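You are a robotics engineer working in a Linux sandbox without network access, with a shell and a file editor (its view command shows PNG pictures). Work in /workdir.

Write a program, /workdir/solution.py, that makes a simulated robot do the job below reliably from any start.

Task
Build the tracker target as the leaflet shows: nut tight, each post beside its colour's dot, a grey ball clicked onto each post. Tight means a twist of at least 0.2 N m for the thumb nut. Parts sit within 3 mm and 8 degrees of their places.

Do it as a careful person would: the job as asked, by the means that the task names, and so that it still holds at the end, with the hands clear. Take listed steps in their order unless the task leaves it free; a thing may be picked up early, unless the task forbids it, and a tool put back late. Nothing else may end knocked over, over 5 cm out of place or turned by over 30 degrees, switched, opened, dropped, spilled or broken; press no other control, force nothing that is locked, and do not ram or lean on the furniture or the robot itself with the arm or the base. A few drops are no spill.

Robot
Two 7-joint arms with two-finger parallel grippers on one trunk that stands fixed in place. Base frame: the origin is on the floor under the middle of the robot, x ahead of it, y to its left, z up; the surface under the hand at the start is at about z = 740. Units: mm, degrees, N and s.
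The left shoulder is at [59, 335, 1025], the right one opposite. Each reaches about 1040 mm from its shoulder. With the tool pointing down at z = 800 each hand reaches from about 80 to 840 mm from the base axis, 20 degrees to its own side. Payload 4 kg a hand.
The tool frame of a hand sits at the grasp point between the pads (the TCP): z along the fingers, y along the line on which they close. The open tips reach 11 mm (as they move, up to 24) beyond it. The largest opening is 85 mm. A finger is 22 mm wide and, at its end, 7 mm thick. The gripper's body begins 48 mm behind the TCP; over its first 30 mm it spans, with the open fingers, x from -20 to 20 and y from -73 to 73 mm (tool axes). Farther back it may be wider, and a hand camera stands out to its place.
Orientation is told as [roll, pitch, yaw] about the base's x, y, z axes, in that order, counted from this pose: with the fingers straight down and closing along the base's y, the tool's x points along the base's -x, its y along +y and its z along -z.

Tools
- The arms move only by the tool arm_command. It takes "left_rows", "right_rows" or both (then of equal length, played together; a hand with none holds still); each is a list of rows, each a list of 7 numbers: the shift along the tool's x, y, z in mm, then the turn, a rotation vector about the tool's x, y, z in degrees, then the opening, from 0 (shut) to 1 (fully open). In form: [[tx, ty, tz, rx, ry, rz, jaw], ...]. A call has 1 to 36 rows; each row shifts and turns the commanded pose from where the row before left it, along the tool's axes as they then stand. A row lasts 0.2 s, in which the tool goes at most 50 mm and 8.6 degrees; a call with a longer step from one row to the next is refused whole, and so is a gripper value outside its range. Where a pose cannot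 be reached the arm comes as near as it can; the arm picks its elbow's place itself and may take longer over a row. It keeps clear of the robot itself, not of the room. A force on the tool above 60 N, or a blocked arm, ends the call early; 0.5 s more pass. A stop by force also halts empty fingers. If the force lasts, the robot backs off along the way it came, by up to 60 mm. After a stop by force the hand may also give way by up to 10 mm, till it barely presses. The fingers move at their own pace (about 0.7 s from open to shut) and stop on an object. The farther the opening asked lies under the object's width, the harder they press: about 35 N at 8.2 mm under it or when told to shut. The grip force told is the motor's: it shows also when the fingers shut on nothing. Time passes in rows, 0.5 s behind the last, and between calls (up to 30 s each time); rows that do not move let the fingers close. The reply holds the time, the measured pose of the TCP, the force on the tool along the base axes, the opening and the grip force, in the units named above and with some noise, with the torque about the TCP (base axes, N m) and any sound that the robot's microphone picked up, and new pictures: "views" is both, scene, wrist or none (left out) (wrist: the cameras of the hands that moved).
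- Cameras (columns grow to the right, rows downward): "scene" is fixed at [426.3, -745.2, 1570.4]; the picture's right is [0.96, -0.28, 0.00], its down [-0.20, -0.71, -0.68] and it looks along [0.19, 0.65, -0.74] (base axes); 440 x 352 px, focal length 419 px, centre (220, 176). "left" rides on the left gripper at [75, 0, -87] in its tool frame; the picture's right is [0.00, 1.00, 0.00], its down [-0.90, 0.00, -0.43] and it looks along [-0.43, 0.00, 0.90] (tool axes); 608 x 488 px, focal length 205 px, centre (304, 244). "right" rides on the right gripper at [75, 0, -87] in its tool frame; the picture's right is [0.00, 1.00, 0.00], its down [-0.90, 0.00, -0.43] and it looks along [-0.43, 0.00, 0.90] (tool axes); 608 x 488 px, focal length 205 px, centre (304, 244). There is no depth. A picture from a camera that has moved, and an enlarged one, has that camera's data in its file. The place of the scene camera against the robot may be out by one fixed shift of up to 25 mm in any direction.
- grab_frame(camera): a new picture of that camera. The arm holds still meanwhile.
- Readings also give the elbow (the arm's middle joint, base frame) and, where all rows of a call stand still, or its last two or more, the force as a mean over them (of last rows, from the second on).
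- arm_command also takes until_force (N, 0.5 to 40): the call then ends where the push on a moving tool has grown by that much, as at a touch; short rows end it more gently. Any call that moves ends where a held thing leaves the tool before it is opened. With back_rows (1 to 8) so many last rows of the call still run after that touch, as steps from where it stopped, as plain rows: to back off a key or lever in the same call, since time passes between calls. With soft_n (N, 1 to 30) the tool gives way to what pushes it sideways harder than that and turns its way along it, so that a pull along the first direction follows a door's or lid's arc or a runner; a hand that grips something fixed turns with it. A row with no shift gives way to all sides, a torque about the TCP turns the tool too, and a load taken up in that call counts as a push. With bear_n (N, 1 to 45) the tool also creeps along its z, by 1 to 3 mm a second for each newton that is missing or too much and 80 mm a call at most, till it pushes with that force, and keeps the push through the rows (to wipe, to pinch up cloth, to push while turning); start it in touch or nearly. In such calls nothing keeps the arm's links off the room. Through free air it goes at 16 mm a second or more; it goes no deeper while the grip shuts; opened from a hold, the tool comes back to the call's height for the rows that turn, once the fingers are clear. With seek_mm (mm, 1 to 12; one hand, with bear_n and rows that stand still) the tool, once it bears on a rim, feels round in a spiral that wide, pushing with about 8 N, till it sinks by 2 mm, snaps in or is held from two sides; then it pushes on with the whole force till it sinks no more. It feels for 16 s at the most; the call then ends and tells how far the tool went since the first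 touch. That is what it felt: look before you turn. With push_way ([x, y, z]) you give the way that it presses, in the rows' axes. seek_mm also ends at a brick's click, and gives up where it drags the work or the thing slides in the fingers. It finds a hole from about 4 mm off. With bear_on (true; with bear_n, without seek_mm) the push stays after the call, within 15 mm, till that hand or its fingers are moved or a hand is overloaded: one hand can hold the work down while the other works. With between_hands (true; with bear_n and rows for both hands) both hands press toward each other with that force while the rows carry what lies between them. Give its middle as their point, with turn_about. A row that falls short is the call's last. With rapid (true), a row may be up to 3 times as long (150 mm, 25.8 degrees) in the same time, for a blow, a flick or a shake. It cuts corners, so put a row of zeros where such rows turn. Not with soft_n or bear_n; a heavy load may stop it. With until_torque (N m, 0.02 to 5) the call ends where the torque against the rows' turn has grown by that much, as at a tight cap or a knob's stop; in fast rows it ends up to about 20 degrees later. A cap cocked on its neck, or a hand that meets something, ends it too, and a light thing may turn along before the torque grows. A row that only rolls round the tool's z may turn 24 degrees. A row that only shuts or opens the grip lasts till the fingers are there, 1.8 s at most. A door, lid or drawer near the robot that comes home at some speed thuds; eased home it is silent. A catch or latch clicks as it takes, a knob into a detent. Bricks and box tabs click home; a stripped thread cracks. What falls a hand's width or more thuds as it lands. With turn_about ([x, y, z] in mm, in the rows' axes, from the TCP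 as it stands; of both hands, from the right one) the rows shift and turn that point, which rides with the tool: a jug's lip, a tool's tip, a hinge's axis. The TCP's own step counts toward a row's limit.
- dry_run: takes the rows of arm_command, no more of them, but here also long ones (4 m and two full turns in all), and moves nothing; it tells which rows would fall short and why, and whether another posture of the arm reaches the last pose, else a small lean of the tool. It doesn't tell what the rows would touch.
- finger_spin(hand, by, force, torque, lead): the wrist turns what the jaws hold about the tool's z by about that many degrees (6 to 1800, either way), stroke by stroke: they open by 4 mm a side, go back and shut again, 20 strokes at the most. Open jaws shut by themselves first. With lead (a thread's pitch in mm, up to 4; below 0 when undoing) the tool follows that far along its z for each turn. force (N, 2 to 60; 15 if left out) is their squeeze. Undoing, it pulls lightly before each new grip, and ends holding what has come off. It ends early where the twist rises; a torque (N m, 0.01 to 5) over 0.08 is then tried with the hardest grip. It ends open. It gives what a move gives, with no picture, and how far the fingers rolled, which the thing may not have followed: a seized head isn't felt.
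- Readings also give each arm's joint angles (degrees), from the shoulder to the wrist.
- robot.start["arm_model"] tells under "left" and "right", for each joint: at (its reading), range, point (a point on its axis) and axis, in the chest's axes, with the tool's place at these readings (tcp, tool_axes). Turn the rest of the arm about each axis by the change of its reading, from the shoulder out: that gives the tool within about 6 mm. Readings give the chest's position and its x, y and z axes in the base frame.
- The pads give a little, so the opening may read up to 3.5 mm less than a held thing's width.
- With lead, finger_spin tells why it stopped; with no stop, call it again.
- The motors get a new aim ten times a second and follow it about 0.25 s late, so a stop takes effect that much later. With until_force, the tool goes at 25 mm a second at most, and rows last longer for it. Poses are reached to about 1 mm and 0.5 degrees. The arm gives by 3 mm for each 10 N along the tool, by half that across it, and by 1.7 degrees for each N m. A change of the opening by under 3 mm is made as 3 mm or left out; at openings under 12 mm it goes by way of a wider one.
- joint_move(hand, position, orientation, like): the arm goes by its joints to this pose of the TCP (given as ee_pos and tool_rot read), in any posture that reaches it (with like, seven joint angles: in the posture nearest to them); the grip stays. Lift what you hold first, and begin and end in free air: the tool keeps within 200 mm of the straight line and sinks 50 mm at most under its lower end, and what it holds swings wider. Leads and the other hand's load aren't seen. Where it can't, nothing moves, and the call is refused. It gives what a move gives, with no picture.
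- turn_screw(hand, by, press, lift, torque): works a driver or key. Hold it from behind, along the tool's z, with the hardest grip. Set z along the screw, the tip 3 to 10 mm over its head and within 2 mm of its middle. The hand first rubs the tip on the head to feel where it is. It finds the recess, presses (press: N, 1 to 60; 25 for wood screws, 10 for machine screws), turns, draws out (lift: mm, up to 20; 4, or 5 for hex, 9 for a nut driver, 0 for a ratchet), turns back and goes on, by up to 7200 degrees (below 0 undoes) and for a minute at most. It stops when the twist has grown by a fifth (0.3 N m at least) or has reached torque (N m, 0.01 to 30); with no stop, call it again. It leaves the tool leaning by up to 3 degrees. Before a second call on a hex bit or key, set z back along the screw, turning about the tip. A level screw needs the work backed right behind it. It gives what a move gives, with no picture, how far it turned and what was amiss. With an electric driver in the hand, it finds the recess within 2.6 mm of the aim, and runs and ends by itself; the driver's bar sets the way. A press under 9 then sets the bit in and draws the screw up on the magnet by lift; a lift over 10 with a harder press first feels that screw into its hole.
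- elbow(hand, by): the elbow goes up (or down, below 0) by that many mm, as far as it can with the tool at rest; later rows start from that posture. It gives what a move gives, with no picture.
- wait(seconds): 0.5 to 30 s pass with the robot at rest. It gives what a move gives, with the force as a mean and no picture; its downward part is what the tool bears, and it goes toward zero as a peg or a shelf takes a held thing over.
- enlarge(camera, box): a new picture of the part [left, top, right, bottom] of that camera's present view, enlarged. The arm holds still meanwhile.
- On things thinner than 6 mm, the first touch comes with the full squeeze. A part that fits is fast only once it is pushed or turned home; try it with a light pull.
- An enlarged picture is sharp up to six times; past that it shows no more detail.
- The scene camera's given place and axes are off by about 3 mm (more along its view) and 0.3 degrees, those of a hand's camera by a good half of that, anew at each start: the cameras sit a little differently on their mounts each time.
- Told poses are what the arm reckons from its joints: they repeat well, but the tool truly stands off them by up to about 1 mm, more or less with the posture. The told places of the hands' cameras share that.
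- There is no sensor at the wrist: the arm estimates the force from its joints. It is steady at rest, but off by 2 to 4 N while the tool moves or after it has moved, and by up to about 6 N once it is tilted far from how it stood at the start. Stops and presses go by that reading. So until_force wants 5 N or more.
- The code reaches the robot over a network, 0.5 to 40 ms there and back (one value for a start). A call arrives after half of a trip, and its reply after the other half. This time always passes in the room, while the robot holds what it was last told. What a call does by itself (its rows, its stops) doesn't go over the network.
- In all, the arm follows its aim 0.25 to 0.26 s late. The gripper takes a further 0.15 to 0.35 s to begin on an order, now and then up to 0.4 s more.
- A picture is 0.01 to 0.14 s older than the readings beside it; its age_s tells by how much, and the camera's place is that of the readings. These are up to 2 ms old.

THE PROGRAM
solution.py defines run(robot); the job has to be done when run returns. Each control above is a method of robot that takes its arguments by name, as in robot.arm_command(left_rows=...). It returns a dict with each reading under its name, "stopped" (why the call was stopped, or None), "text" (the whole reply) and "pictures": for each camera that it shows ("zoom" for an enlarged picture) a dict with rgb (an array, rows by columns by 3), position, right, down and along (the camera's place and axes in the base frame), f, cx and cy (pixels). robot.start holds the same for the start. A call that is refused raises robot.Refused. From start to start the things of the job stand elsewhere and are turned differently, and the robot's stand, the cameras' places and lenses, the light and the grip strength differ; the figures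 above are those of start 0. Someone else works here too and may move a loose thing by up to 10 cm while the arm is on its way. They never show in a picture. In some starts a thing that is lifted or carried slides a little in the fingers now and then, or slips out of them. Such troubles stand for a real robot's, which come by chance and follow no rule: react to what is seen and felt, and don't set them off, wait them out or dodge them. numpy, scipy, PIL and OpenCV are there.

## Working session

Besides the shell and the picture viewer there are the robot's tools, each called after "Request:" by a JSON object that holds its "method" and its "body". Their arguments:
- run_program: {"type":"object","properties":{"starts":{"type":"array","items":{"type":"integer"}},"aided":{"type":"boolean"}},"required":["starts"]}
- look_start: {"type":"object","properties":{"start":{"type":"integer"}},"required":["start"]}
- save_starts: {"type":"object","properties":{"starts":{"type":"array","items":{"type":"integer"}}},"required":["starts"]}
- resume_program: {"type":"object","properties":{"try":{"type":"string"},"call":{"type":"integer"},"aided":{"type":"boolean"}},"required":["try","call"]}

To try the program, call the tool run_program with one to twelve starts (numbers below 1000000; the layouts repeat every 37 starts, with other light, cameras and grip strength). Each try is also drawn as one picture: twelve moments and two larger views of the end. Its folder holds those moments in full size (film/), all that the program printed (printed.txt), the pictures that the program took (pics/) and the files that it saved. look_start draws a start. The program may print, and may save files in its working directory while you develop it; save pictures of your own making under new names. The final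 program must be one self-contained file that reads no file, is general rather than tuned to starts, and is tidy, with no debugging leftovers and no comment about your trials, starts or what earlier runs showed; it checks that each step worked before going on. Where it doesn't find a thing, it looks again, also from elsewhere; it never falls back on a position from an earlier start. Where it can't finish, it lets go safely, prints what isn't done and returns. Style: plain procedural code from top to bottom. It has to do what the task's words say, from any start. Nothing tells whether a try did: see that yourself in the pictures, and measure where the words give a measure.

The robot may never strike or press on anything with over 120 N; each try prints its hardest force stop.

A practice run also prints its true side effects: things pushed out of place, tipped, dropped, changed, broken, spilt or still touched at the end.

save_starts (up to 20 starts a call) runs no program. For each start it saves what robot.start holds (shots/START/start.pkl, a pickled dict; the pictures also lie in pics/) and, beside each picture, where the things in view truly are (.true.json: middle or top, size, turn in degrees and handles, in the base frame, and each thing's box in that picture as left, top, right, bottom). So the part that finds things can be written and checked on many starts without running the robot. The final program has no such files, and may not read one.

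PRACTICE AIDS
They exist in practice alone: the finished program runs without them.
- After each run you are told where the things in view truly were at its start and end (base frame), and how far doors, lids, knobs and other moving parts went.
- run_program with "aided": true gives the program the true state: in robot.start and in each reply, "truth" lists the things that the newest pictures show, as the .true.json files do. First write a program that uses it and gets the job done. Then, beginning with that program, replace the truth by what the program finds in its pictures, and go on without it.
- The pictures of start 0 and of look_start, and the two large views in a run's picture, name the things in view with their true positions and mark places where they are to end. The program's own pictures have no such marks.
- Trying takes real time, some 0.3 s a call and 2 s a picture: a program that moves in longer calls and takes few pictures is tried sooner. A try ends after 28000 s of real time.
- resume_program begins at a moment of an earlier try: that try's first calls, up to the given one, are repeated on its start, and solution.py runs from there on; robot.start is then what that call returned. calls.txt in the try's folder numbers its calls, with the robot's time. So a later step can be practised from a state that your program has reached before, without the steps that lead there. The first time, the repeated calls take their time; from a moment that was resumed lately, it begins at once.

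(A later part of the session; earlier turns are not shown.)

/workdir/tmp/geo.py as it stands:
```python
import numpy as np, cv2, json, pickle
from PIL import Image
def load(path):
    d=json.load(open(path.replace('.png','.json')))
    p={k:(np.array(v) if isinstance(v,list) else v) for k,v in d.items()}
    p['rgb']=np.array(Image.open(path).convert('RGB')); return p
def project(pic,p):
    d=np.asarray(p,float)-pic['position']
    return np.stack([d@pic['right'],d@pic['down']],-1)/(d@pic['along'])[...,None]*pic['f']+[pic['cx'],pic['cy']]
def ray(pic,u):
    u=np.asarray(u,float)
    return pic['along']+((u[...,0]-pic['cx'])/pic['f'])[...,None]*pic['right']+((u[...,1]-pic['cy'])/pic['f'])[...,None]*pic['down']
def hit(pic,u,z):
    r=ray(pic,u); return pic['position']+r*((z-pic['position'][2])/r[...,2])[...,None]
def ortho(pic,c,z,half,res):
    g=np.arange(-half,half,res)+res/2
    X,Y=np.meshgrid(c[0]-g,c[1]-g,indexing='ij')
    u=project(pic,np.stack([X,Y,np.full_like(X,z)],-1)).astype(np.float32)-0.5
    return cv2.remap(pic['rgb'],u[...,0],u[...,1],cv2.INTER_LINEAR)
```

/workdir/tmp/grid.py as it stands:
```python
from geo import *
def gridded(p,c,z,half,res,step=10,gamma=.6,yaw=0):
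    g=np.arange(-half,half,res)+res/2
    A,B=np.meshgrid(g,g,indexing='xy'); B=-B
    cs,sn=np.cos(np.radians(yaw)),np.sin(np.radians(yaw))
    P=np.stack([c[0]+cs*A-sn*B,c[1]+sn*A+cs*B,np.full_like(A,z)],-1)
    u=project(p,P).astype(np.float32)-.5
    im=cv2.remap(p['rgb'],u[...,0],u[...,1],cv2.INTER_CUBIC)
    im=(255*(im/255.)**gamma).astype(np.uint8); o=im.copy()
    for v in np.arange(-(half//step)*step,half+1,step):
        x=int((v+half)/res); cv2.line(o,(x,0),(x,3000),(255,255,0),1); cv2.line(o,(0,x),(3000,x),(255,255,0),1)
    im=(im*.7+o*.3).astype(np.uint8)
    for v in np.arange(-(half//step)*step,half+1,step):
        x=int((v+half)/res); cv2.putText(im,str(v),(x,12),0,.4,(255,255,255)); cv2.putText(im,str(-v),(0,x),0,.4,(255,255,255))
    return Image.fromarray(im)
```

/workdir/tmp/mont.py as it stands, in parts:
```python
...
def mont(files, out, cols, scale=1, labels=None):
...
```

Request:
{"method": "run_program", "body": {"starts": [2,4,9], "aided": true}}

```text
start 2: the program ran to its end; ended at 99 s after 99 calls; force stops 0; side effects: none; picture: runs/008_start2/film.png
truly, at the start (base frame, mm): short spacer middle [454.0, 171.0, 750.0], turned 171.0 degrees; four-armed star middle [770.0, 141.0, 748.0], turned -95.0 degrees; long spacer middle [702.0, -211.0, 755.0], turned 151.0 degrees; two-armed bar middle [782.0, -201.0, 748.0], turned 158.0 degrees; long post middle [637.0, 305.0, 784.0], turned -90.0 degrees; medium post middle [583.0, 255.0, 774.0], turned -90.0 degrees; short post middle [481.0, 31.0, 760.0], turned -142.0 degrees; medium post middle [637.0, 255.0, 774.0], turned -90.0 degrees; long post middle [637.0, 205.0, 784.0], turned -90.0 degrees; short post middle [500.0, 383.0, 760.0], turned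 12.0 degrees; thumb nut middle [771.0, -67.0, 747.0], turned -165.0 degrees; marker ball middle [482.0, -178.0, 752.0], turned -70.0 degrees; marker ball middle [546.0, -320.0, 748.0], turned -14.0 degrees; marker ball middle [474.0, -362.0, 752.0], turned 107.0 degrees; marker ball middle [689.0, -266.0, 752.0], turned 96.0 degrees; marker ball middle [599.0, -338.0, 760.0], turned 158.0 degrees
truly, at the end (base frame, mm): short spacer middle [454.0, 171.0, 750.0], turned 171.0 degrees; four-armed star middle [770.0, 141.0, 748.0], turned -95.0 degrees; long spacer middle [702.0, -211.0, 755.0], turned 151.0 degrees; two-armed bar middle [782.0, -201.0, 748.0], turned 158.0 degrees; medium post middle [583.0, 255.0, 774.0], turned -90.0 degrees; short post middle [481.0, 31.0, 760.0], turned -142.0 degrees; medium post middle [637.0, 255.0, 774.0], turned -90.0 degrees; long post middle [637.0, 205.0, 784.0], turned -90.0 degrees; short post middle [500.0, 383.0, 760.0], turned 12.0 degrees; thumb nut middle [771.0, -67.0, 747.0], turned -165.0 degrees; marker ball middle [482.0, -178.0, 752.0], turned -70.0 degrees; marker ball middle [546.0, -320.0, 748.0], turned -14.0 degrees; marker ball middle [474.0, -362.0, 752.0], turned 107.0 degrees; marker ball middle [689.0, -266.0, 752.0], turned 96.0 degrees; marker ball middle [599.0, -338.0, 760.0], turned 158.0 degrees; marker ball middle [637.0, -395.0, 760.0], turned -90.0 degrees
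-0.1 -0.8] [ 0.2 -0.1 -0.3] None 33.9 [-1.2, 2.1, 0.5] 85.2
move left [450. 330. 950.] err [-1.  -1.4 -1.7] [-0.2 -0.1 -0.1] None 38.8 [-2.6, 1.2, 0.3] 85.2
move left [420.9 183.1 835.2] err [ 3.91 18.05 14.6 ] [0.9  4.55 2.72] None 42.1 [-0.7, -0.4, 2.6] 85.2
move left [447.9  43.1 845.2] err [0.61 1.95 0.8 ] [-0.2   0.18  0.03] None 45.3 [-2.3, -1.9, 1.5] 85.2
move left [466.9 395.1 845.2] err [-0.39 -1.45  0.3 ] [ 0.15 -0.06 -0.09] None 50.0 [-1.3, 0.6, 1.4] 85.2
move left [557.6 255.  883.8] err [ 0.45 -0.1   0.23] [ 0.  -0.2  0.3] None 52.6 [-0.3, -0.3, 1.6] 85.2
move left [380. 330. 950.] err [-0.7  0.7 -0.7] [0.  0.3 0. ] None 56.1 [1.0, 0.9, -1.1] 85.2
move right [590. -45. 926.] err [-0.1  0.5 -0.8] [-0.2  0.2  0. ] None 58.5 [0.3, -0.2, -1.1] 85.2
move right [590. -45. 906.] err [0.6 0.5 0.3] [ 0.  -0.1  0. ] None 59.2 [0.6, 0.1, -0.1] 85.2
move right [590. -45. 906.] err [ 0.2 -0.6  0.3] [ 0.28  0.02 -0.1 ] None 62.1 [0.4, -0.1, -1.2] 85.2
move right [590. -45. 906.] err [ 0.2 -1.1 -0.9] [  0.22   0.19 -47.9 ] None 64.7 [0.9, 0.5, 0.1] 85.2
move right [590. -45. 906.] err [ 0.2 -1.  -0.7] [ 5.000e-02  1.600e-01 -1.079e+02] None 66.4 [1.1, 0.0, -0.2] 85.2
move right [516.1 -32.  885.9] err [ 73.96 -14.02  19.3 ] [  31.35   15.45 -105.1 ] None 68.1 [1.1, 0.0, -0.3] 85.2
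move right [564.3  25.5 885.9] err [ 25.75 -71.48  19.3 ] [ 30.91  -2.03 -46.79] None 69.9 [1.1, 0.0, -0.2] 85.2
move right [541.8 -62.5 897. ] err [-1.19  0.15  0.15] [ 0.24 -0.12 -0.23] None 72.6 [0.0, 1.4, -0.7] 85.2
move right [ 668.9 -223.1  840.2] err [ 0.21 -0.65  0.1 ] [-0.22  0.13 -0.21] None 75.6 [-0.9, 0.9, -1.2] 85.2
move right [ 748.9 -213.1  833.2] err [ 0.41 -0.45 -0.3 ] [ 0.04  0.12 -0.04] None 77.7 [-0.4, 0.6, -1.8] 85.2
move right [737.9 -79.1 832.2] err [ 0.11 -0.15  0.8 ] [-0.3   0.1  -0.07] None 80.1 [-0.8, -0.2, -1.1] 85.2
move right [ 448.9 -190.1  837.2] err [ 0.31 -1.15 -0.3 ] [ 0.29 -0.32  0.12] None 83.2 [0.0, 1.1, -1.8] 85.2
move right [ 512.9 -332.1  833.2] err [ 0.01  1.25 -0.8 ] [ 0.15 -0.16  0.06] None 86.3 [0.1, 0.9, -1.1] 85.2
move right [ 440.9 -374.1  837.2] err [ 0.01 -0.85  0.8 ] [-0.09  0.5  -0.44] None 89.2 [0.6, 1.2, -1.2] 85.2
move right [ 655.9 -278.1  837.2] err [-1.39  0.05  0.5 ] [ 0.15 -0.16  0.26] None 92.7 [0.1, 1.1, -1.7] 85.2
move right [ 565.9 -350.1  845.2] err [1.71 1.75 0.8 ] [-0.41  0.17  0.07] None 95.7 [0.4, 1.3, -2.2] 85.2
move right [ 380. -330.  950.] err [-1.3 -0.7 -1.6] [ 0.2 -0.4 -0.3] None 99.2 [0.6, -0.2, -0.8] 85.2

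start 4: the program crashed; ended at 88 s after 92 calls; force stops 0; side effects: none; picture: runs/008_start4/film.png
truly, at the start (base frame, mm): short spacer middle [435.0, 161.0, 750.0], turned -177.0 degrees; four-armed star middle [743.0, 302.0, 748.0], turned -78.0 degrees; long spacer middle [445.0, 48.0, 755.0], turned 145.0 degrees; two-armed bar middle [729.0, -31.0, 748.0], turned -172.0 degrees; long post middle [587.0, 355.0, 784.0], turned -90.0 degrees; medium post middle [533.0, 305.0, 774.0], turned -90.0 degrees; short post middle [625.0, 168.0, 760.0], turned 62.0 degrees; medium post middle [587.0, 305.0, 774.0], turned -90.0 degrees; long post middle [587.0, 255.0, 784.0], turned -90.0 degrees; short post middle [533.0, 415.0, 760.0], turned 48.0 degrees; thumb nut middle [669.0, -157.0, 747.0], turned -6.0 degrees; marker ball middle [427.0, -170.0, 752.0], turned 28.0 degrees; marker ball middle [381.0, -237.0, 752.0], turned 120.0 degrees; marker ball middle [423.0, -364.0, 752.0], turned -57.0 degrees; marker ball middle [653.0, -203.0, 752.0], turned 145.0 degrees; marker ball middle [563.0, -288.0, 760.0], turned 80.0 degrees
truly, at the end (base frame, mm): short spacer middle [435.0, 161.0, 750.0], turned -177.0 degrees; four-armed star middle [743.0, 302.0, 748.0], turned -78.0 degrees; long spacer middle [445.0, 48.0, 755.0], turned 145.0 degrees; two-armed bar middle [729.0, -31.0, 748.0], turned -172.0 degrees; long post middle [587.0, 355.0, 784.0], turned -90.0 degrees; medium post middle [533.0, 305.0, 774.0], turned -90.0 degrees; short post middle [625.0, 168.0, 760.0], turned 62.0 degrees; medium post middle [587.0, 305.0, 774.0], turned -90.0 degrees; long post middle [587.0, 255.0, 784.0], turned -90.0 degrees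; short post middle [533.0, 415.0, 760.0], turned 48.0 degrees; thumb nut middle [669.0, -157.0, 747.0], turned -6.0 degrees; marker ball middle [427.0, -170.0, 752.0], turned 28.0 degrees; marker ball middle [381.0, -237.0, 752.0], turned 120.0 degrees; marker ball middle [653.0, -203.0, 752.0], turned 145.0 degrees; marker ball middle [563.0, -288.0, 760.0], turned 80.0 degrees; marker ball middle [725.0, -204.0, 752.0], turned -84.0 degrees
rr [-0.1  0.6 -0.6] [-0.2  0.3  0. ] None 57.0 [0.9, 0.0, 0.6] 85.3
move right [540.   5. 906.] err [-0.2 -0.6 -0.2] [ 0.4 -0.1 -0.1] None 57.8 [0.2, -0.7, -0.3] 85.3
move right [540.   5. 906.] err [0.1 0.  0.2] [-0.19 -0.23 -0.1 ] None 60.9 [0.4, -0.4, -0.6] 85.3
move right [540.   5. 906.] err [-0.8  0.8 -0.8] [  0.51  -0.3  -37.9 ] None 64.2 [0.6, 0.2, 0.7] 85.3
move right [540.   5. 906.] err [-0.2 -0.1 -1.7] [  0.29   0.18 -97.9 ] None 66.2 [0.5, 0.7, -0.1] 85.3
move right [466.1  18.  885.9] err [ 73.56 -13.02  18.3 ] [ 29.28  17.76 -95.39] None 68.0 [0.4, 0.8, -0.1] 85.3
move right [514.3  75.5 885.9] err [ 25.35 -70.48  18.4 ] [ 30.84   0.66 -37.03] None 69.8 [0.4, 0.8, -0.1] 85.3
move right [491.8 -12.5 897. ] err [-0.29 -0.65  0.15] [ 0.19 -0.25 -0.37] None 72.9 [1.5, -1.0, 0.1] 85.3
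move right [411.9  35.9 840.2] err [0.01 0.35 0.5 ] [ 0.11 -0.07 -0.24] None 75.2 [2.6, -1.5, 2.1] 85.3
move right [695.9 -43.1 833.2] err [ 0.51 -0.65  0.1 ] [-0.15 -0.06 -0.01] None 78.4 [0.3, -0.7, 1.8] 85.3
move right [ 635.9 -169.1  832.2] err [0.81 0.15 1.1 ] [-0.11  0.07  0.44] None 80.8 [2.0, -0.9, 2.3] 85.3
move right [ 393.9 -182.1  837.2] err [38.21  2.15 -0.2 ] [ 0.07 -0.19 -0.1 ] None 83.7 [1.2, -1.8, 1.8] 85.3
move right [ 347.9 -249.1  837.2] err [84.21 68.05 -0.3 ] [-0.09  0.5  -0.14] None 85.5 [1.7, -1.6, 1.6] 85.3
move right [ 389.9 -376.1  837.2] err [ 41.71 191.15   0.9 ] [-0.09  0.5  -0.14] None 87.4 [1.3, -1.2, 2.2] 85.3
Traceback (most recent call last):
  File "solution.py", line 67, in run
    view(t['name'], h, t['centre'], 20, tool(20,35), [20,0,90])
    ~~~~^^^^^^^^^^^^^^^^^^^^^^^^^^^^^^^^^^^^^^^^^^^^^^^^^^^^^^^
  File "solution.py", line 42, in view
    keep(tag, h, zoom_at(robot, h, p, half))
                 ~~~~~~~^^^^^^^^^^^^^^^^^^^
  File "solution.py", line 30, in zoom_at
    return robot.enlarge(camera=h, box=[int(u[0]-s), int(u[1]-s*.8), int(u[0]+s), int(u[1]+s*.8)])['pictures']['zoom']
           ~~~~~~~~~~~~~^^^^^^^^^^^^^^^^^^^^^^^^^^^^^^^^^^^^^^^^^^^^^^^^^^^^^^^^^^^^^^^^^^^^^^^^^^
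Refused: -108 is not a number from 0 to 608

start 9: the program ran to its end; ended at 98 s after 99 calls; force stops 0; side effects: none; picture: runs/008_start9/film.png
truly, at the start (base frame, mm): short spacer middle [671.0, 151.0, 750.0], turned -145.0 degrees; four-armed star middle [775.0, 316.0, 748.0], turned 13.0 degrees; long spacer middle [699.0, -131.0, 755.0], turned -114.0 degrees; two-armed bar middle [778.0, -7.0, 748.0], turned -33.0 degrees; long post middle [637.0, 355.0, 784.0], turned -90.0 degrees; medium post middle [583.0, 305.0, 774.0], turned -90.0 degrees; short post middle [513.0, 101.0, 760.0], turned -35.0 degrees; medium post middle [637.0, 305.0, 774.0], turned -90.0 degrees; long post middle [637.0, 255.0, 784.0], turned -90.0 degrees; short post middle [528.0, 438.0, 760.0], turned 96.0 degrees; thumb nut middle [589.0, -123.0, 747.0], turned -26.0 degrees; marker ball middle [648.0, -97.0, 752.0], turned 37.0 degrees; marker ball middle [593.0, -164.0, 748.0], turned -167.0 degrees; marker ball middle [588.0, -368.0, 760.0], turned -43.0 degrees; marker ball middle [792.0, -146.0, 752.0], turned -23.0 degrees; marker ball middle [773.0, -216.0, 752.0], turned -55.0 degrees
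truly, at the end (base frame, mm): short spacer middle [671.0, 151.0, 750.0], turned -145.0 degrees; four-armed star middle [775.0, 316.0, 748.0], turned 13.0 degrees; long spacer middle [699.0, -131.0, 755.0], turned -114.0 degrees; two-armed bar middle [778.0, -7.0, 748.0], turned -33.0 degrees; long post middle [637.0, 355.0, 784.0], turned -90.0 degrees; medium post middle [583.0, 305.0, 774.0], turned -90.0 degrees; short post middle [513.0, 101.0, 760.0], turned -35.0 degrees; medium post middle [637.0, 305.0, 774.0], turned -90.0 degrees; long post middle [637.0, 255.0, 784.0], turned -90.0 degrees; short post middle [528.0, 438.0, 760.0], turned 96.0 degrees; thumb nut middle [589.0, -123.0, 747.0], turned -26.0 degrees; marker ball middle [648.0, -97.0, 752.0], turned 37.0 degrees; marker ball middle [593.0, -164.0, 748.0], turned -167.0 degrees; marker ball middle [588.0, -368.0, 760.0], turned -43.0 degrees; marker ball middle [792.0, -146.0, 752.0], turned -23.0 degrees; marker ball middle [773.0, -216.0, 752.0], turned -55.0 degrees
30. -35. 891.] err [0.8 1.2 1.8] [-0.2 -0.   0.1] None 32.0 [-0.6, 0.2, -0.8] 85.1
move left [450. 330. 950.] err [0.8 0.4 0.6] [-0.2  0.  -0.1] None 36.0 [0.3, -1.0, -0.3] 85.1
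move left [637.9 163.1 835.2] err [-0.19  0.85 -1.  ] [0.22 0.13 0.01] None 39.4 [-2.3, 1.9, 1.5] 85.1
move left [479.9 113.1 845.2] err [ 0.41 -0.05  0.6 ] [ 0.08 -0.03  0.06] None 42.0 [-0.9, 1.0, 1.4] 85.1
move left [494.9 450.1 845.2] err [-0.99  0.55 -0.9 ] [-0.01  0.22 -0.16] None 45.4 [-1.9, 0.3, 0.7] 85.1
move left [557.6 305.  883.8] err [0.05 1.1  0.13] [-0.08 -0.2  -0.16] None 48.7 [-1.7, 1.1, 1.1] 85.1
move left [380. 330. 950.] err [ 0.6 -1.9  0. ] [-0.1 -0.2  0.3] None 53.4 [0.2, -0.5, 1.0] 85.1
move right [590.   5. 926.] err [ 0.6 -0.2  0.1] [0. 0. 0.] None 56.7 [0.5, 0.9, 1.3] 85.1
move right [590.   5. 906.] err [ 0.4 -0.7  0.5] [ 0.  -0.1  0. ] None 57.5 [0.5, 1.2, 0.7] 85.1
move right [590.   5. 906.] err [ 0.1  0.6 -0.5] [ 0.21  0.09 -0.2 ] None 60.7 [-1.7, -1.2, 2.2] 85.1
move right [590.   5. 906.] err [ 0.3  0.9 -0.1] [  0.12   0.2  -50.3 ] None 63.9 [-0.2, 0.4, 1.6] 85.1
move right [590.   5. 906.] err [-0.1  1.  -0.6] [-4.000e-02  3.700e-01 -1.093e+02] None 65.8 [-0.5, -0.4, 2.1] 85.1
move right [516.1  18.  885.9] err [ 73.16 -13.82  18.8 ] [  31.62   15.23 -106.48] None 67.5 [1.8, 0.4, 2.2] 85.1
move right [564.3  75.5 885.9] err [ 24.95 -71.18  18.9 ] [ 30.95  -2.31 -48.18] None 69.3 [1.8, 0.3, 2.2] 85.1
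move right [541.8 -12.5 897. ] err [ 0.41 -0.55  0.15] [-0.14 -0.16 -0.17] None 72.1 [1.9, -0.5, 0.5] 85.1
move right [ 665.9 -143.1  840.2] err [-0.39  0.15  0.6 ] [0.01 0.22 0.26] None 74.6 [0.4, -1.0, 1.9] 85.1
move right [744.9 -19.1 833.2] err [ 0.81 -0.35  0.3 ] [-0.26  0.23  0.09] None 77.0 [-0.8, 0.5, 1.4] 85.1
move right [ 555.9 -135.1  832.2] err [-0.99  0.25 -1.3 ] [ 0.03 -0.09 -0.3 ] None 79.9 [-0.7, -1.9, 1.4] 85.1
move right [ 614.9 -109.1  837.2] err [0.01 0.15 0.5 ] [-0.11  0.07  0.24] None 81.9 [-1.7, 1.3, 2.5] 85.1
move right [ 559.9 -176.1  833.2] err [-0.49 -0.05 -0.7 ] [ 0.56 -0.12  0.15] None 84.0 [1.4, -1.0, 2.0] 85.1
move right [ 554.9 -380.1  845.2] err [-0.09  1.05  0.3 ] [ 0.  -0.  -0.1] None 87.6 [-0.3, 0.6, 1.5] 85.1
move right [ 758.9 -158.1  837.2] err [-0.89 -1.75 -0.4 ] [ 0.  -0.  -0.1] None 91.5 [0.7, 1.0, 0.9] 85.1
move right [ 739.9 -228.1  837.2] err [ 0.81  1.65 -0.5 ] [ 0.  -0.  -0.1] None 94.2 [1.4, 2.7, 0.3] 85.1
move right [ 380. -330.  950.] err [ 0.1 -1.3  0.9] [-0.1 -0.5  0.1] None 97.8 [1.0, -0.5, 1.0] 85.1
```

```bash
cd /workdir; ls runs runs/*start2 runs/*start9
```

```text
runs:
002_start1
004_start0
005_start0
006_start0
007_start0
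008_start2
008_start4
008_start9

runs/008_start2:
calls.txt
data.pkl
film
film.png
pics
printed.txt
solution.py

runs/008_start9:
calls.txt
data.pkl
film
film.png
pics
printed.txt
solution.py
```

```bash
cd /workdir; cat > tmp/t.py <<'E'
import sys,glob; sys.path.insert(0,'tmp')
from grid import *; from mont import *
D=pickle.load(open('runs/008_start2/data.pkl','rb'))['D']
print([(i,d['tag']) for i,d in enumerate(D)])
ims=[Image.fromarray((255*(D[i]['pic']['rgb']/255)**.7).astype(np.uint8)) for i in (0,9,10,12,14,16,24,25,28)]
mont(ims,'tmp/a.png',3)
E
python3 tmp/t.py
```

```text
[(0, 'fingers'), (1, 'fingers'), (2, 'arrow'), (3, 'arrow'), (4, 'arrow'), (5, 'arrow'), (6, 'arrow'), (7, 'arrow'), (8, 'arrow'), (9, 'stem'), (10, 'stemtop'), (11, 'stemtop'), (12, 'stemtop'), (13, 'short spacer'), (14, 'short post'), (15, 'short post'), (16, 'rack'), (17, 'arrow'), (18, 'arrow'), (19, 'arrow'), (20, 'arrow'), (21, 'arrow'), (22, 'arrow'), (23, 'arrow'), (24, 'long spacer'), (25, 'two-armed bar'), (26, 'thumb nut'), (27, 'marker ball'), (28, 'marker ball'), (29, 'marker ball'), (30, 'marker ball'), (31, 'marker ball')]
```

View /workdir/tmp/a.png

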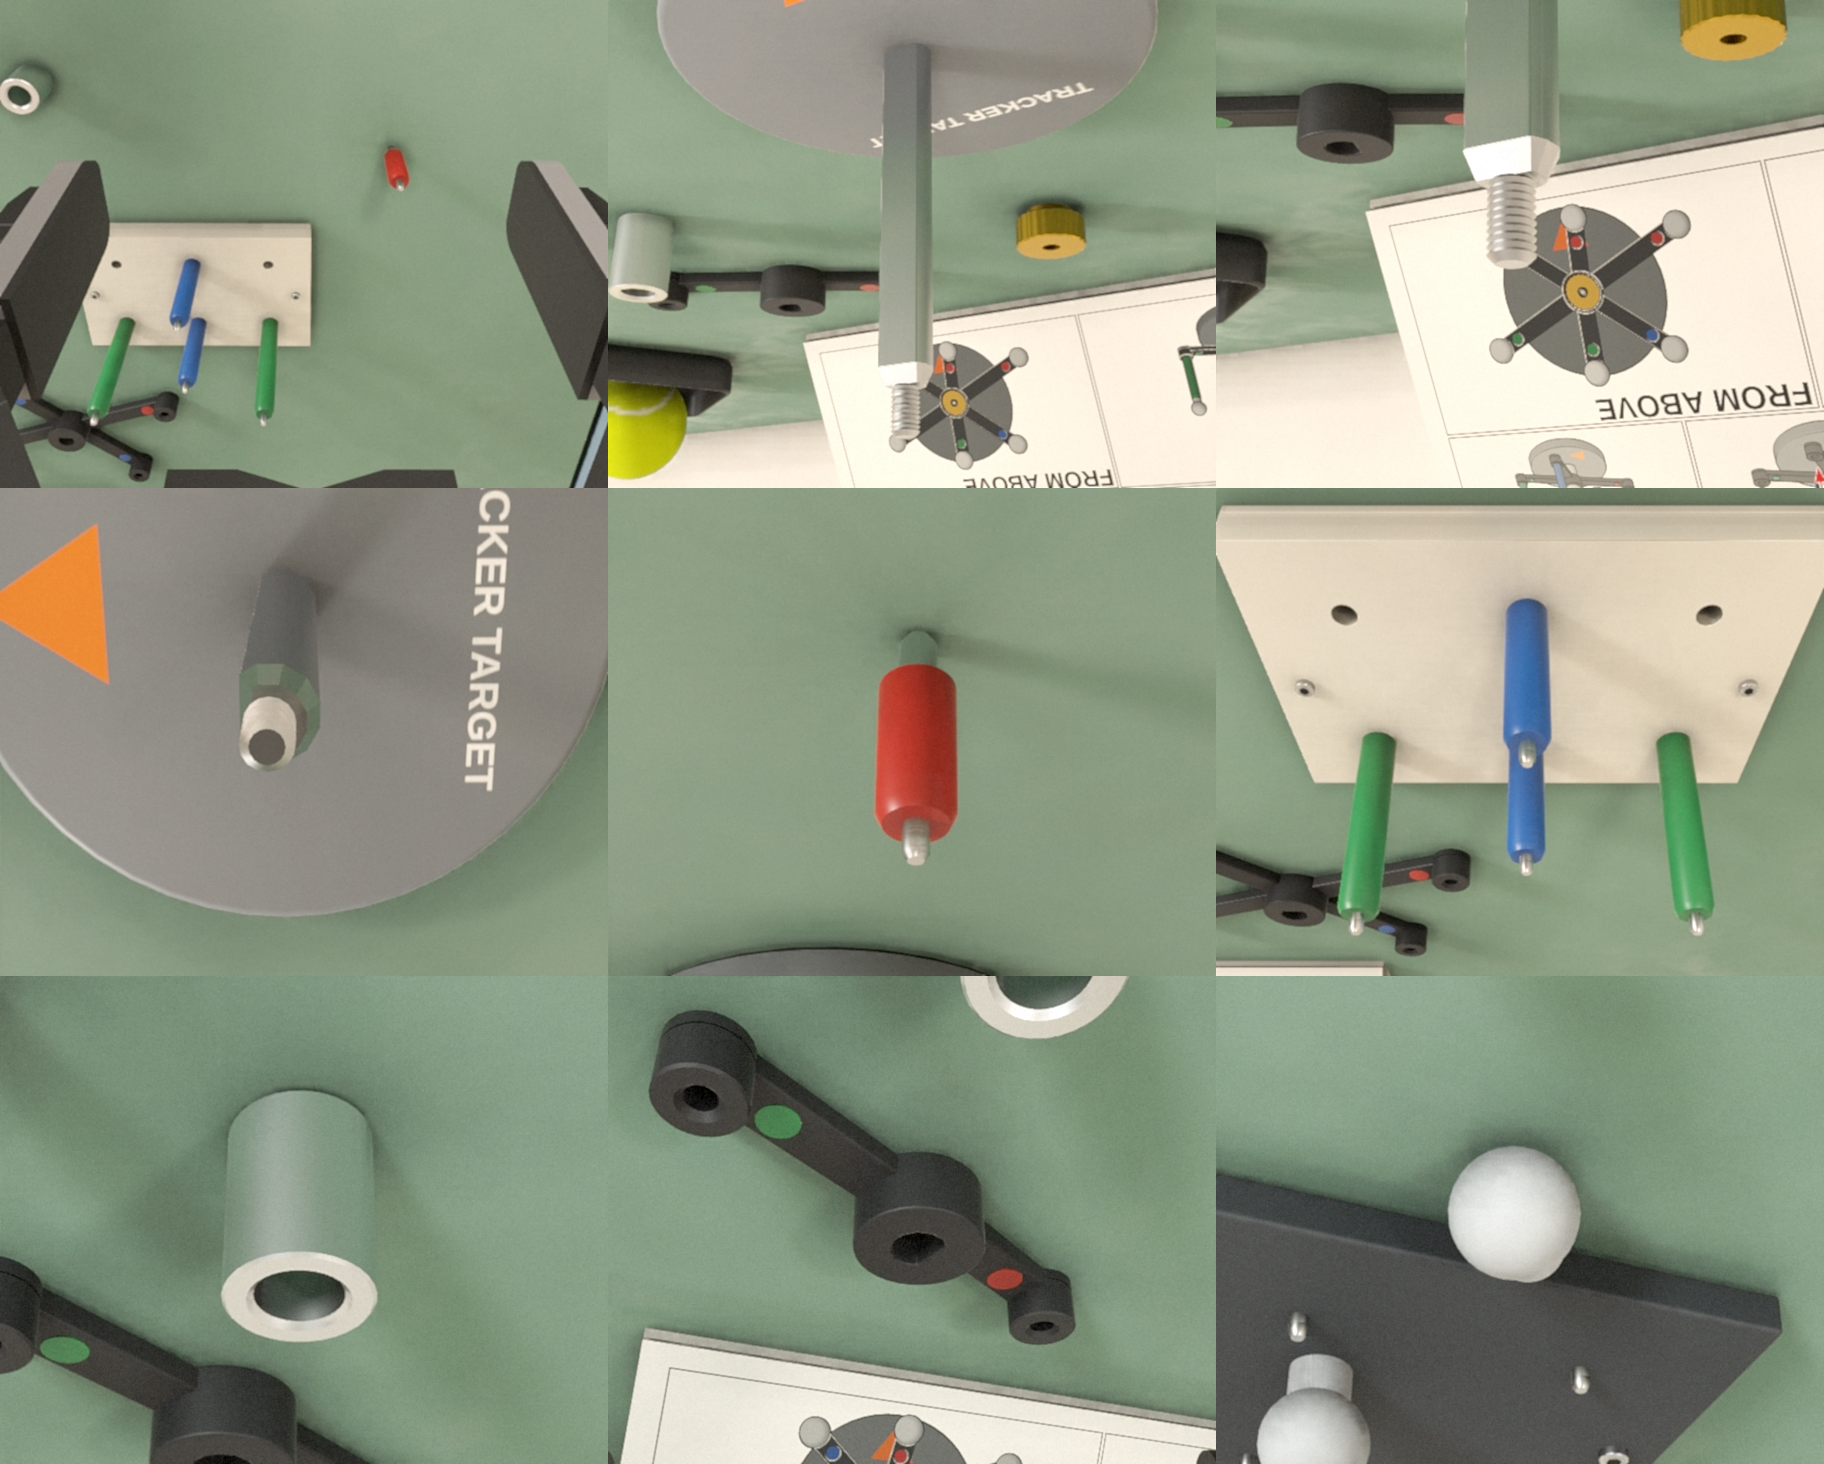

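```bash
cd /workdir; cat > tmp/t.py <<'E'
import sys,glob; sys.path.insert(0,'tmp')
from grid import *; from mont import *
from scipy.optimize import least_squares
from scipy.spatial.transform import Rotation as Rot
for run in ('008_start2','008_start9'):
  dd=pickle.load(open(f'runs/{run}/data.pkl','rb')); D=dd['D']
  m=np.mean([t['centre'] for t in dd['T'] if t['name']=='medium post'],0)
  for h in ('left','right'):
    cols=[]
    for d in D:
        if d['hand']!=h: continue
        im=d['pic']['rgb'].astype(float); k=(im[...,1]>1.1*im[...,0])&(im[...,1]>1.1*im[...,2])
        if k.mean()>.2:
            c=np.median(im[k],0); cols.append([round(c[1]),round(c[0]/c[1],2),round(c[2]/c[1],2)])
    print(run,h,np.array(cols).T)
    V=[]
    for d in D:
        if d['hand']==h and d['tag']=='arrow':
            p=d['pic']; im=p['rgb'].astype(float); f=im[...,0]-im[...,2]
            f=cv2.resize(f,None,fx=4,fy=4,interpolation=cv2.INTER_LINEAR)
            k=(f>np.percentile(f,99)/2).astype(np.uint8)
            c=max(cv2.findContours(k,cv2.RETR_EXTERNAL,cv2.CHAIN_APPROX_NONE)[0],key=cv2.contourArea)
            a,tri=cv2.minEnclosingTriangle(c); tri=tri[:,0]; c=c[:,0].astype(float)
            L=[]
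            for i in range(3):
                a,b=tri[i],tri[(i+1)%3]; t=(b-a)/np.linalg.norm(b-a); s=(c-a)@t/np.linalg.norm(b-a); e=abs((c-a)@[-t[1],t[0]])
                q=c[(s>.1)&(s<.9)&(e<12)]; mu=q.mean(0); n=np.linalg.svd(q-mu)[2][1]; L.append([*n,-n@mu])
            tri=np.array([np.cross(L[i],L[i-1]) for i in range(3)]); tri=(tri[:,:2]/tri[:,2:]+.5)/4
            w=hit(p,tri,756); o=np.argsort(w[:,0]); o=[o[0],*sorted(o[1:],key=lambda i:w[i,1])]
            V.append((p,tri[o],w[o],d['pose']))
            q,R=d['pose']
    print('mount',[np.round(v[3][1].T@(v[0]['position']-v[3][0]),1) for v in V[:3]], np.round(R.T@p['along'],4))
    def res(x,rot):
        r=[]
        for p,tri,w,(q,R) in V:
            Q=R@Rot.from_rotvec(x[3:6],degrees=True).as_matrix()@R.T
            p2=dict(p,position=p['position']+R@x[:3],right=Q@p['right'],down=Q@p['down'],along=Q@p['along'])
            P=np.c_[x[6:12].reshape(3,2),np.full(3,x[12])]
            r.append(((project(p2,P)-tri)*200/p['f']).ravel())
        return np.r_[np.concatenate(r),x[3:6]*rot,x[:3]*.02]
    s=least_squares(res,np.r_[np.zeros(6),V[0][2][:,:2].ravel(),756],args=(1,))
    print(np.round(s.x[:6],2),np.round(s.x[6:12].reshape(3,2)-m[:2],2).tolist(),s.x[12].round(2),'res',np.round(s.fun[:-6].reshape(-1,3,2).mean(1),2).tolist())
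E
python3 tmp/t.py
```

```text
008_start2 left [[126.   126.   141.   139.   140.   137.   132.   122.   132.   125.
  135.   118.   115.   127.   120.   126.  ]
 [  0.83   0.83   0.84   0.85   0.85   0.85   0.85   0.83   0.84   0.84
    0.87   0.84   0.83   0.84   0.82   0.82]
 [  0.75   0.77   0.79   0.78   0.79   0.79   0.79   0.77   0.77   0.75
    0.8    0.78   0.75   0.77   0.75   0.73]]
mount [array([ 75.4,   0.1, -87.4]), array([ 75.5,  -0.1, -87.5]), array([ 75.3,   0. , -87.8])] [-4.305e-01 -1.000e-04  9.025e-01]
[ 0.82 -1.28  0.1   0.01  0.    0.01] [[-38.13, -299.89], [-16.14, -313.71], [-16.12, -286.09]] 756.56 res [[-0.09, -0.02], [0.07, 0.02], [-0.07, 0.04], [0.08, -0.08], [-0.05, 0.01], [-0.05, 0.02], [0.12, -0.0]]
008_start2 right [[137.   136.   132.   143.   138.   132.   131.   115.   117.   117.
  124.   135.   128.   141.   126.   142.  ]
 [  0.8    0.78   0.8    0.8    0.8    0.8    0.8    0.78   0.78   0.78
    0.78   0.79   0.77   0.79   0.78   0.82]
 [  0.8    0.79   0.8    0.8    0.8    0.8    0.8    0.77   0.77   0.76
    0.77   0.79   0.77   0.8    0.77   0.8 ]]
mount [array([ 74.8,   0.8, -87.5]), array([ 74.4,   0.5, -87.6]), array([ 74.5,   0.1, -87.4])] [-0.4309 -0.0013  0.9024]
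[-1.08  1.31 -0.74 -0.01  0.   -0.  ] [[-37.51, -298.92], [-15.7, -312.66], [-15.61, -285.19]] 757.34 res [[-0.01, 0.0], [-0.01, -0.02], [0.01, 0.03], [-0.01, -0.01], [-0.01, -0.0], [0.01, -0.0], [0.02, -0.0]]
008_start9 left [[117.    99.   134.   127.   113.   124.   121.   111.   124.   115.
  125.    96.   117.   129.   112.   106.  ]
 [  0.73   0.73   0.75   0.76   0.76   0.76   0.76   0.73   0.74   0.75
    0.76   0.73   0.74   0.74   0.72   0.72]
 [  0.85   0.88   0.89   0.89   0.89   0.89   0.89   0.86   0.86   0.86
    0.87   0.85   0.85   0.88   0.85   0.83]]
mount [array([ 75.1,   0.4, -87.9]), array([ 75.3,   0.1, -88. ]), array([ 75.2,   0.2, -87.7])] [-0.4301 -0.0012  0.9028]
[ 2.65 -0.93 -6.12  0.01 -0.    0.02] [[-38.14, -299.58], [-16.0, -313.43], [-16.03, -285.64]] 756.02 res [[-0.14, -0.03], [0.09, 0.01], [0.08, 0.06], [-0.03, 0.02], [-0.09, -0.03], [-0.09, -0.03], [0.18, -0.0]]
008_start9 right [[118.    99.   114.   125.   113.   117.   108.   100.    79.    82.
   81.    78.    87.    96.    96.    88.  ]
 [  0.81   0.79   0.81   0.8    0.81   0.8    0.8    0.78   0.78   0.78
    0.78   0.79   0.78   0.78   0.78   0.78]
 [  0.84   0.83   0.85   0.85   0.85   0.85   0.84   0.83   0.78   0.78
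    0.79   0.79   0.8    0.78   0.79   0.8 ]]
mount [array([ 74.6,   0.8, -87.3]), array([ 74.4,  -0. , -87.1]), array([ 74.3,  -0.3, -87.4])] [-4.315e-01  1.000e-04  9.020e-01]
[ 2.52 -0.18 -8.64 -0.01  0.    0.02] [[-37.79, -299.04], [-15.48, -313.09], [-15.46, -285.04]] 757.25 res [[-0.02, 0.0], [0.09, 0.06], [0.11, -0.06], [0.2, -0.15], [-0.18, 0.07], [-0.2, 0.07], [0.0, -0.0]]
```

```bash
cd /workdir; cat > tmp/dims.py <<'E'
import sys; sys.path.insert(0,'tmp')
from grid import *; from mont import *
from scipy.optimize import least_squares
from scipy.ndimage import gaussian_filter1d
OFF={('008_start2','left'):[.82,-1.28,.1],('008_start2','right'):[-1.08,1.31,-.74],('008_start9','left'):[2.65,-.93,-6.12],('008_start9','right'):[2.52,-.18,-8.64]}
def data(run):
    dd=pickle.load(open(f'runs/{run}/data.pkl','rb'))
    for d in dd['D']:
        d['pic']['position']=d['pic']['position']+d['pose'][1]@OFF[run,d['hand']]
    return dd
def ring(r,z,at=(0,0),n=48):
    a=np.arange(n)*2*np.pi/n
    return np.c_[at[0]+r*np.cos(a),at[1]+r*np.sin(a),np.full(n,z)]
def lathe(*prof,at=(0,0)): return np.vstack([ring(r,z,at) for r,z in prof])
def sphere(r,z,at=(0,0)): return lathe(*[(r*np.sin(a),z+r*np.cos(a)) for a in np.linspace(.05,np.pi-.05,25)],at=at)
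def chan(pic,k):
    im=pic['rgb'].astype(np.float32)+8; r,g,b=im[...,0],im[...,1],im[...,2]; s=r+g+b
    return dict(red=(r-g)/s*2,blue=(b-r)/s*2,green=(2*g-r-b)/s,brass=(r-b)/s*2,light=np.log(np.minimum(r,b)),dark=-np.log(g),grey=-(abs(g-r)+abs(g-b))/s*4)[k]
def dimfit(items,x0,reaches=(3,1.5,.8,.5),show=None):
    """items: list of (pic, fn(x)->[(pts,chan,group)])"""
    x=np.array(x0,float)
    for reach in reaches:
        obs=[]
        for pi,(pic,fn) in enumerate(items):
            sh=fn(x); H=[]
            for pts,k,g in sh:
                u=project(pic,pts); H.append((u,cv2.convexHull(u.astype(np.float32),returnPoints=False)[:,0]))
            for si,(pts,k,g) in enumerate(sh):
                if not k: continue
                u,h=H[si]; j=np.roll(h,-1); e=u[j]-u[h]; L=np.linalg.norm(e,axis=1); c=np.r_[0,np.cumsum(L)]
                s=(np.arange(80)+.5)*c[-1]/80; i=np.searchsorted(c,s)-1; t=((s-c[i])/L[i])[:,None]
                q=u[h[i]]+t*e[i]; n=np.c_[e[i,1],-e[i,0]]/L[i,None]; n*=np.sign(((q-u.mean(0))*n).sum(1))[:,None]
                ok=(q>5).all(1)&(q<[603,483]).all(1)
                for sj,(p2,k2,g2) in enumerate(sh):
                    if sj!=si and g2==g and g is not None:
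                        poly=H[sj][0][H[sj][1]].astype(np.float32)
                        ok&=np.array([cv2.pointPolygonTest(poly,tuple(map(float,a)),True)<-2 for a in q])
                sc=pic['f']/((pts.mean(0)-pic['position'])@pic['along'])
                o=np.arange(-int(reach*sc)-4,int(reach*sc)+5)
                g_=(q[:,None]+o[None,:,None]*n[:,None]-.5).astype(np.float32)
                pr=cv2.remap(chan(pic,k),g_[...,0],g_[...,1],cv2.INTER_LINEAR,borderMode=cv2.BORDER_REPLICATE)
                d=-gaussian_filter1d(pr,1.3,axis=1,order=1,mode='nearest'); b=d[:,2:-2].argmax(1)+2; r=np.arange(80)
                sub=.5*(d[r,b-1]-d[r,b+1])/np.minimum(d[r,b-1]-2*d[r,b]+d[r,b+1],-1e-6)
                ok&=d[r,b]>.02
                obs.append((pi,si,h[i][ok],j[i][ok],t[ok],n[ok],(q+(o[b]+np.clip(sub,-1,1))[:,None]*n)[ok],sc))
        def res(x):
            sh=[fn(x) for pic,fn in items]
            return np.concatenate([((project(items[pi][0],sh[pi][si][0][a])*(1-t)+t*project(items[pi][0],sh[pi][si][0][b])-tg)*n).sum(1)/sc for pi,si,a,b,t,n,tg,sc in obs]+[(x-x0)*.01])
        s=least_squares(res,x,loss='cauchy',f_scale=reach/5); x=s.x
    print('rms',np.median(abs(s.fun)).round(3))
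    if show:
        ims=[]
        for pic,fn in items:
            im=(255*(pic['rgb']/255)**.7).astype(np.uint8)
            for pts,k,g in fn(x):
                u=cv2.convexHull(project(pic,pts).astype(np.float32)-.5); cv2.polylines(im,[(u*16).astype(np.int32)],True,(255,0,255),1,cv2.LINE_AA,4)
            ims.append(Image.fromarray(im))
        show.extend(ims)
    return x
def elev(p,c,half,z0,z1,res):
    d=np.array(c)-p['position'][:2]; d/=np.linalg.norm(d); s=np.array([d[1],-d[0]])
    A,Z=np.meshgrid(np.arange(-half,half,res),np.arange(z1,z0,-res))
    u=project(p,np.stack([c[0]+A*s[0],c[1]+A*s[1],Z],-1)).astype(np.float32)-.5
    im=cv2.remap(p['rgb'],u[...,0],u[...,1],cv2.INTER_CUBIC); o=im.copy()
    for v in range(int(z0),int(z1)):
        y=int((z1-v)/res)
        if v%2==0: cv2.line(o,(0,y),(2000,y),(255,0,0),1); cv2.putText(o,str(v),(0,y),0,.4,(0,0,0))
    for v in range(-half,half,2): cv2.line(o,(int((v+half)/res),0),(int((v+half)/res),3000),(255,0,0),1)
    return Image.fromarray((im*.6+o*.4).astype(np.uint8))
E
cat > tmp/t.py <<'E'
import sys; sys.path.insert(0,'tmp')
from dims import *
show=[None]
for run in ('008_start2','008_start9'):
    dd=data(run); D=dd['D']; T=dd['T']
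    def near(d,name):
        c=[np.array(t['centre']) for t in T if t['name']==name]
        return min(c,key=lambda c:np.linalg.norm(project(d['pic'],c)-[304,244]))
    for d in D:
        n=d['tag']; p=d['pic']; sh=show if run=='008_start9' else None
        if n=='short post':
            c=near(d,n)
            x=dimfit([(p,lambda x:[(lathe((x[2],750),(x[2],x[3]),(x[4],x[5]),at=x[:2]),'red',0),(lathe((2,775),(2,780),(1.2,781),at=x[:2]),None,0)])],[*c[:2],6,773,5,775],show=sh); print(n,x[:2]-c[:2],x[2:])
        if n=='marker ball':
            c=near(d,n)
            if c[2]==748: continue
            z=c[2]-12
            x=dimfit([(p,lambda x:[(sphere(x[2],z+14.5,x[:2]),'light',0),(lathe((x[3],z+x[4]),(x[3],z+8),at=x[:2]),'light',0)])],[*c[:2],9.5,6,0],show=sh if c[0]<700 else None); print(n,x[:2]-c[:2],x[2:])
        if n=='thumb nut':
            c=near(d,n)
            x=dimfit([(p,lambda x:[(lathe((x[2],740),(x[2],x[3]),at=x[:2]),'brass',0),(ring(x[4],x[3],x[:2]),'dark',1)])],[*c[:2],13,755,3],show=sh); print(n,x[:2]-c[:2],x[2:])
        if 'spacer' in n:
            c=near(d,n); z=2*c[2]-740
            x=dimfit([(p,lambda x:[(ring(x[2],z-.3,x[:2]),'light',0),(ring(x[3],z-x[4],x[:2]),'dark',1)])],[*c[:2],11,6.5,1],show=sh); print(n,x[:2]-c[:2],x[2:])
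        if n=='rack':
            P=[t for t in T if t['name'] in('long post','medium post')]
            x=dimfit([(p,lambda x:[(lathe((x[0],x[1]),(x[0],t['foot_top_z'][1]-x[2]-2),(x[0]-1,t['foot_top_z'][1]-x[2]),at=np.array(t['centre'][:2])+x[3:5]),'green' if 'long' in t['name'] else 'blue',0) for t in P])],[6,754,6,0,0],show=sh); print(n,x)
    m=np.mean([t['centre'] for t in T if t['name']=='medium post'],0)
    if run=='008_start9':
        show+= [elev(D[10]['pic'],m[:2]+[20,-299.7],14,826,858,.066),elev(D[11]['pic'],m[:2]+[20,-299.7],14,826,858,.066)]
mont(show[1:],'tmp/a.png',4,.8)
E
python3 tmp/t.py
```

```text
rms 0.029
short spacer [ 0.56855409 -0.60563024] [11.26632408  6.5271468   0.81863395]
rms 0.019
short post [ 0.7986902 -1.123141 ] [  5.99785902 773.11898409   5.0663233  775.20098797]
rms 0.016
short post [ 0.79457278 -1.07722183] [  5.99580347 773.04918529   5.08852136 775.19786282]
rms 0.071
rack [ 5.68890394e+00  7.56682177e+02  3.70771756e+00 -2.21422710e+00
 -3.37757885e-01]
rms 0.043
long spacer [1.05634602 1.24798959] [11.31601806  6.4860504   0.76204581]
rms 0.053
thumb nut [5.35211607 2.71428827] [ 13.60894211 751.02968411   3.36087555]
rms 0.022
marker ball [1.16226403 0.51527214] [ 9.64879294  5.64081418 -0.20566513]
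rms 0.024
marker ball [0.79168264 0.71200736] [ 9.65068791  5.58052536 -0.25337142]
rms 0.022
marker ball [0.83772892 0.95750413] [ 9.65192311  5.58632311 -0.2916655 ]
rms 0.01
marker ball [0.61849182 1.04629718] [ 9.71968545  5.64549623 -0.27092833]
rms 0.036
short spacer [1.06806609 0.33269898] [11.45449321  6.68860477  0.80820695]
rms 0.018
short post [0.7439197  0.26349426] [  6.0705355  773.37094174   5.15573949 775.47719821]
rms 0.016
short post [0.60846362 0.29288529] [  6.08070008 773.39163859   5.09987631 775.62149716]
rms 0.095
rack [ 5.76635647e+00  7.57873582e+02  2.29942821e+00 -4.17325505e+00
  3.96140036e-01]
rms 0.043
long spacer [2.45235322 1.18403599] [11.74380529  6.70428985  0.78663304]
rms 0.053
thumb nut [6.82602102 2.48558685] [ 14.10038103 751.39452234   3.47205811]
rms 0.02
marker ball [1.9769376  1.01135271] [ 9.99302497  5.78779267 -0.96189454]
rms 0.012
marker ball [1.27480235 1.12749935] [10.07634193  5.84167987 -0.91661578]
rms 0.028
marker ball [1.680408   1.07870478] [ 9.93439893  5.71645074 -1.10466501]
rms 0.023
marker ball [1.52306195 0.59420929] [ 9.9720617   5.80838171 -0.92723389]
```

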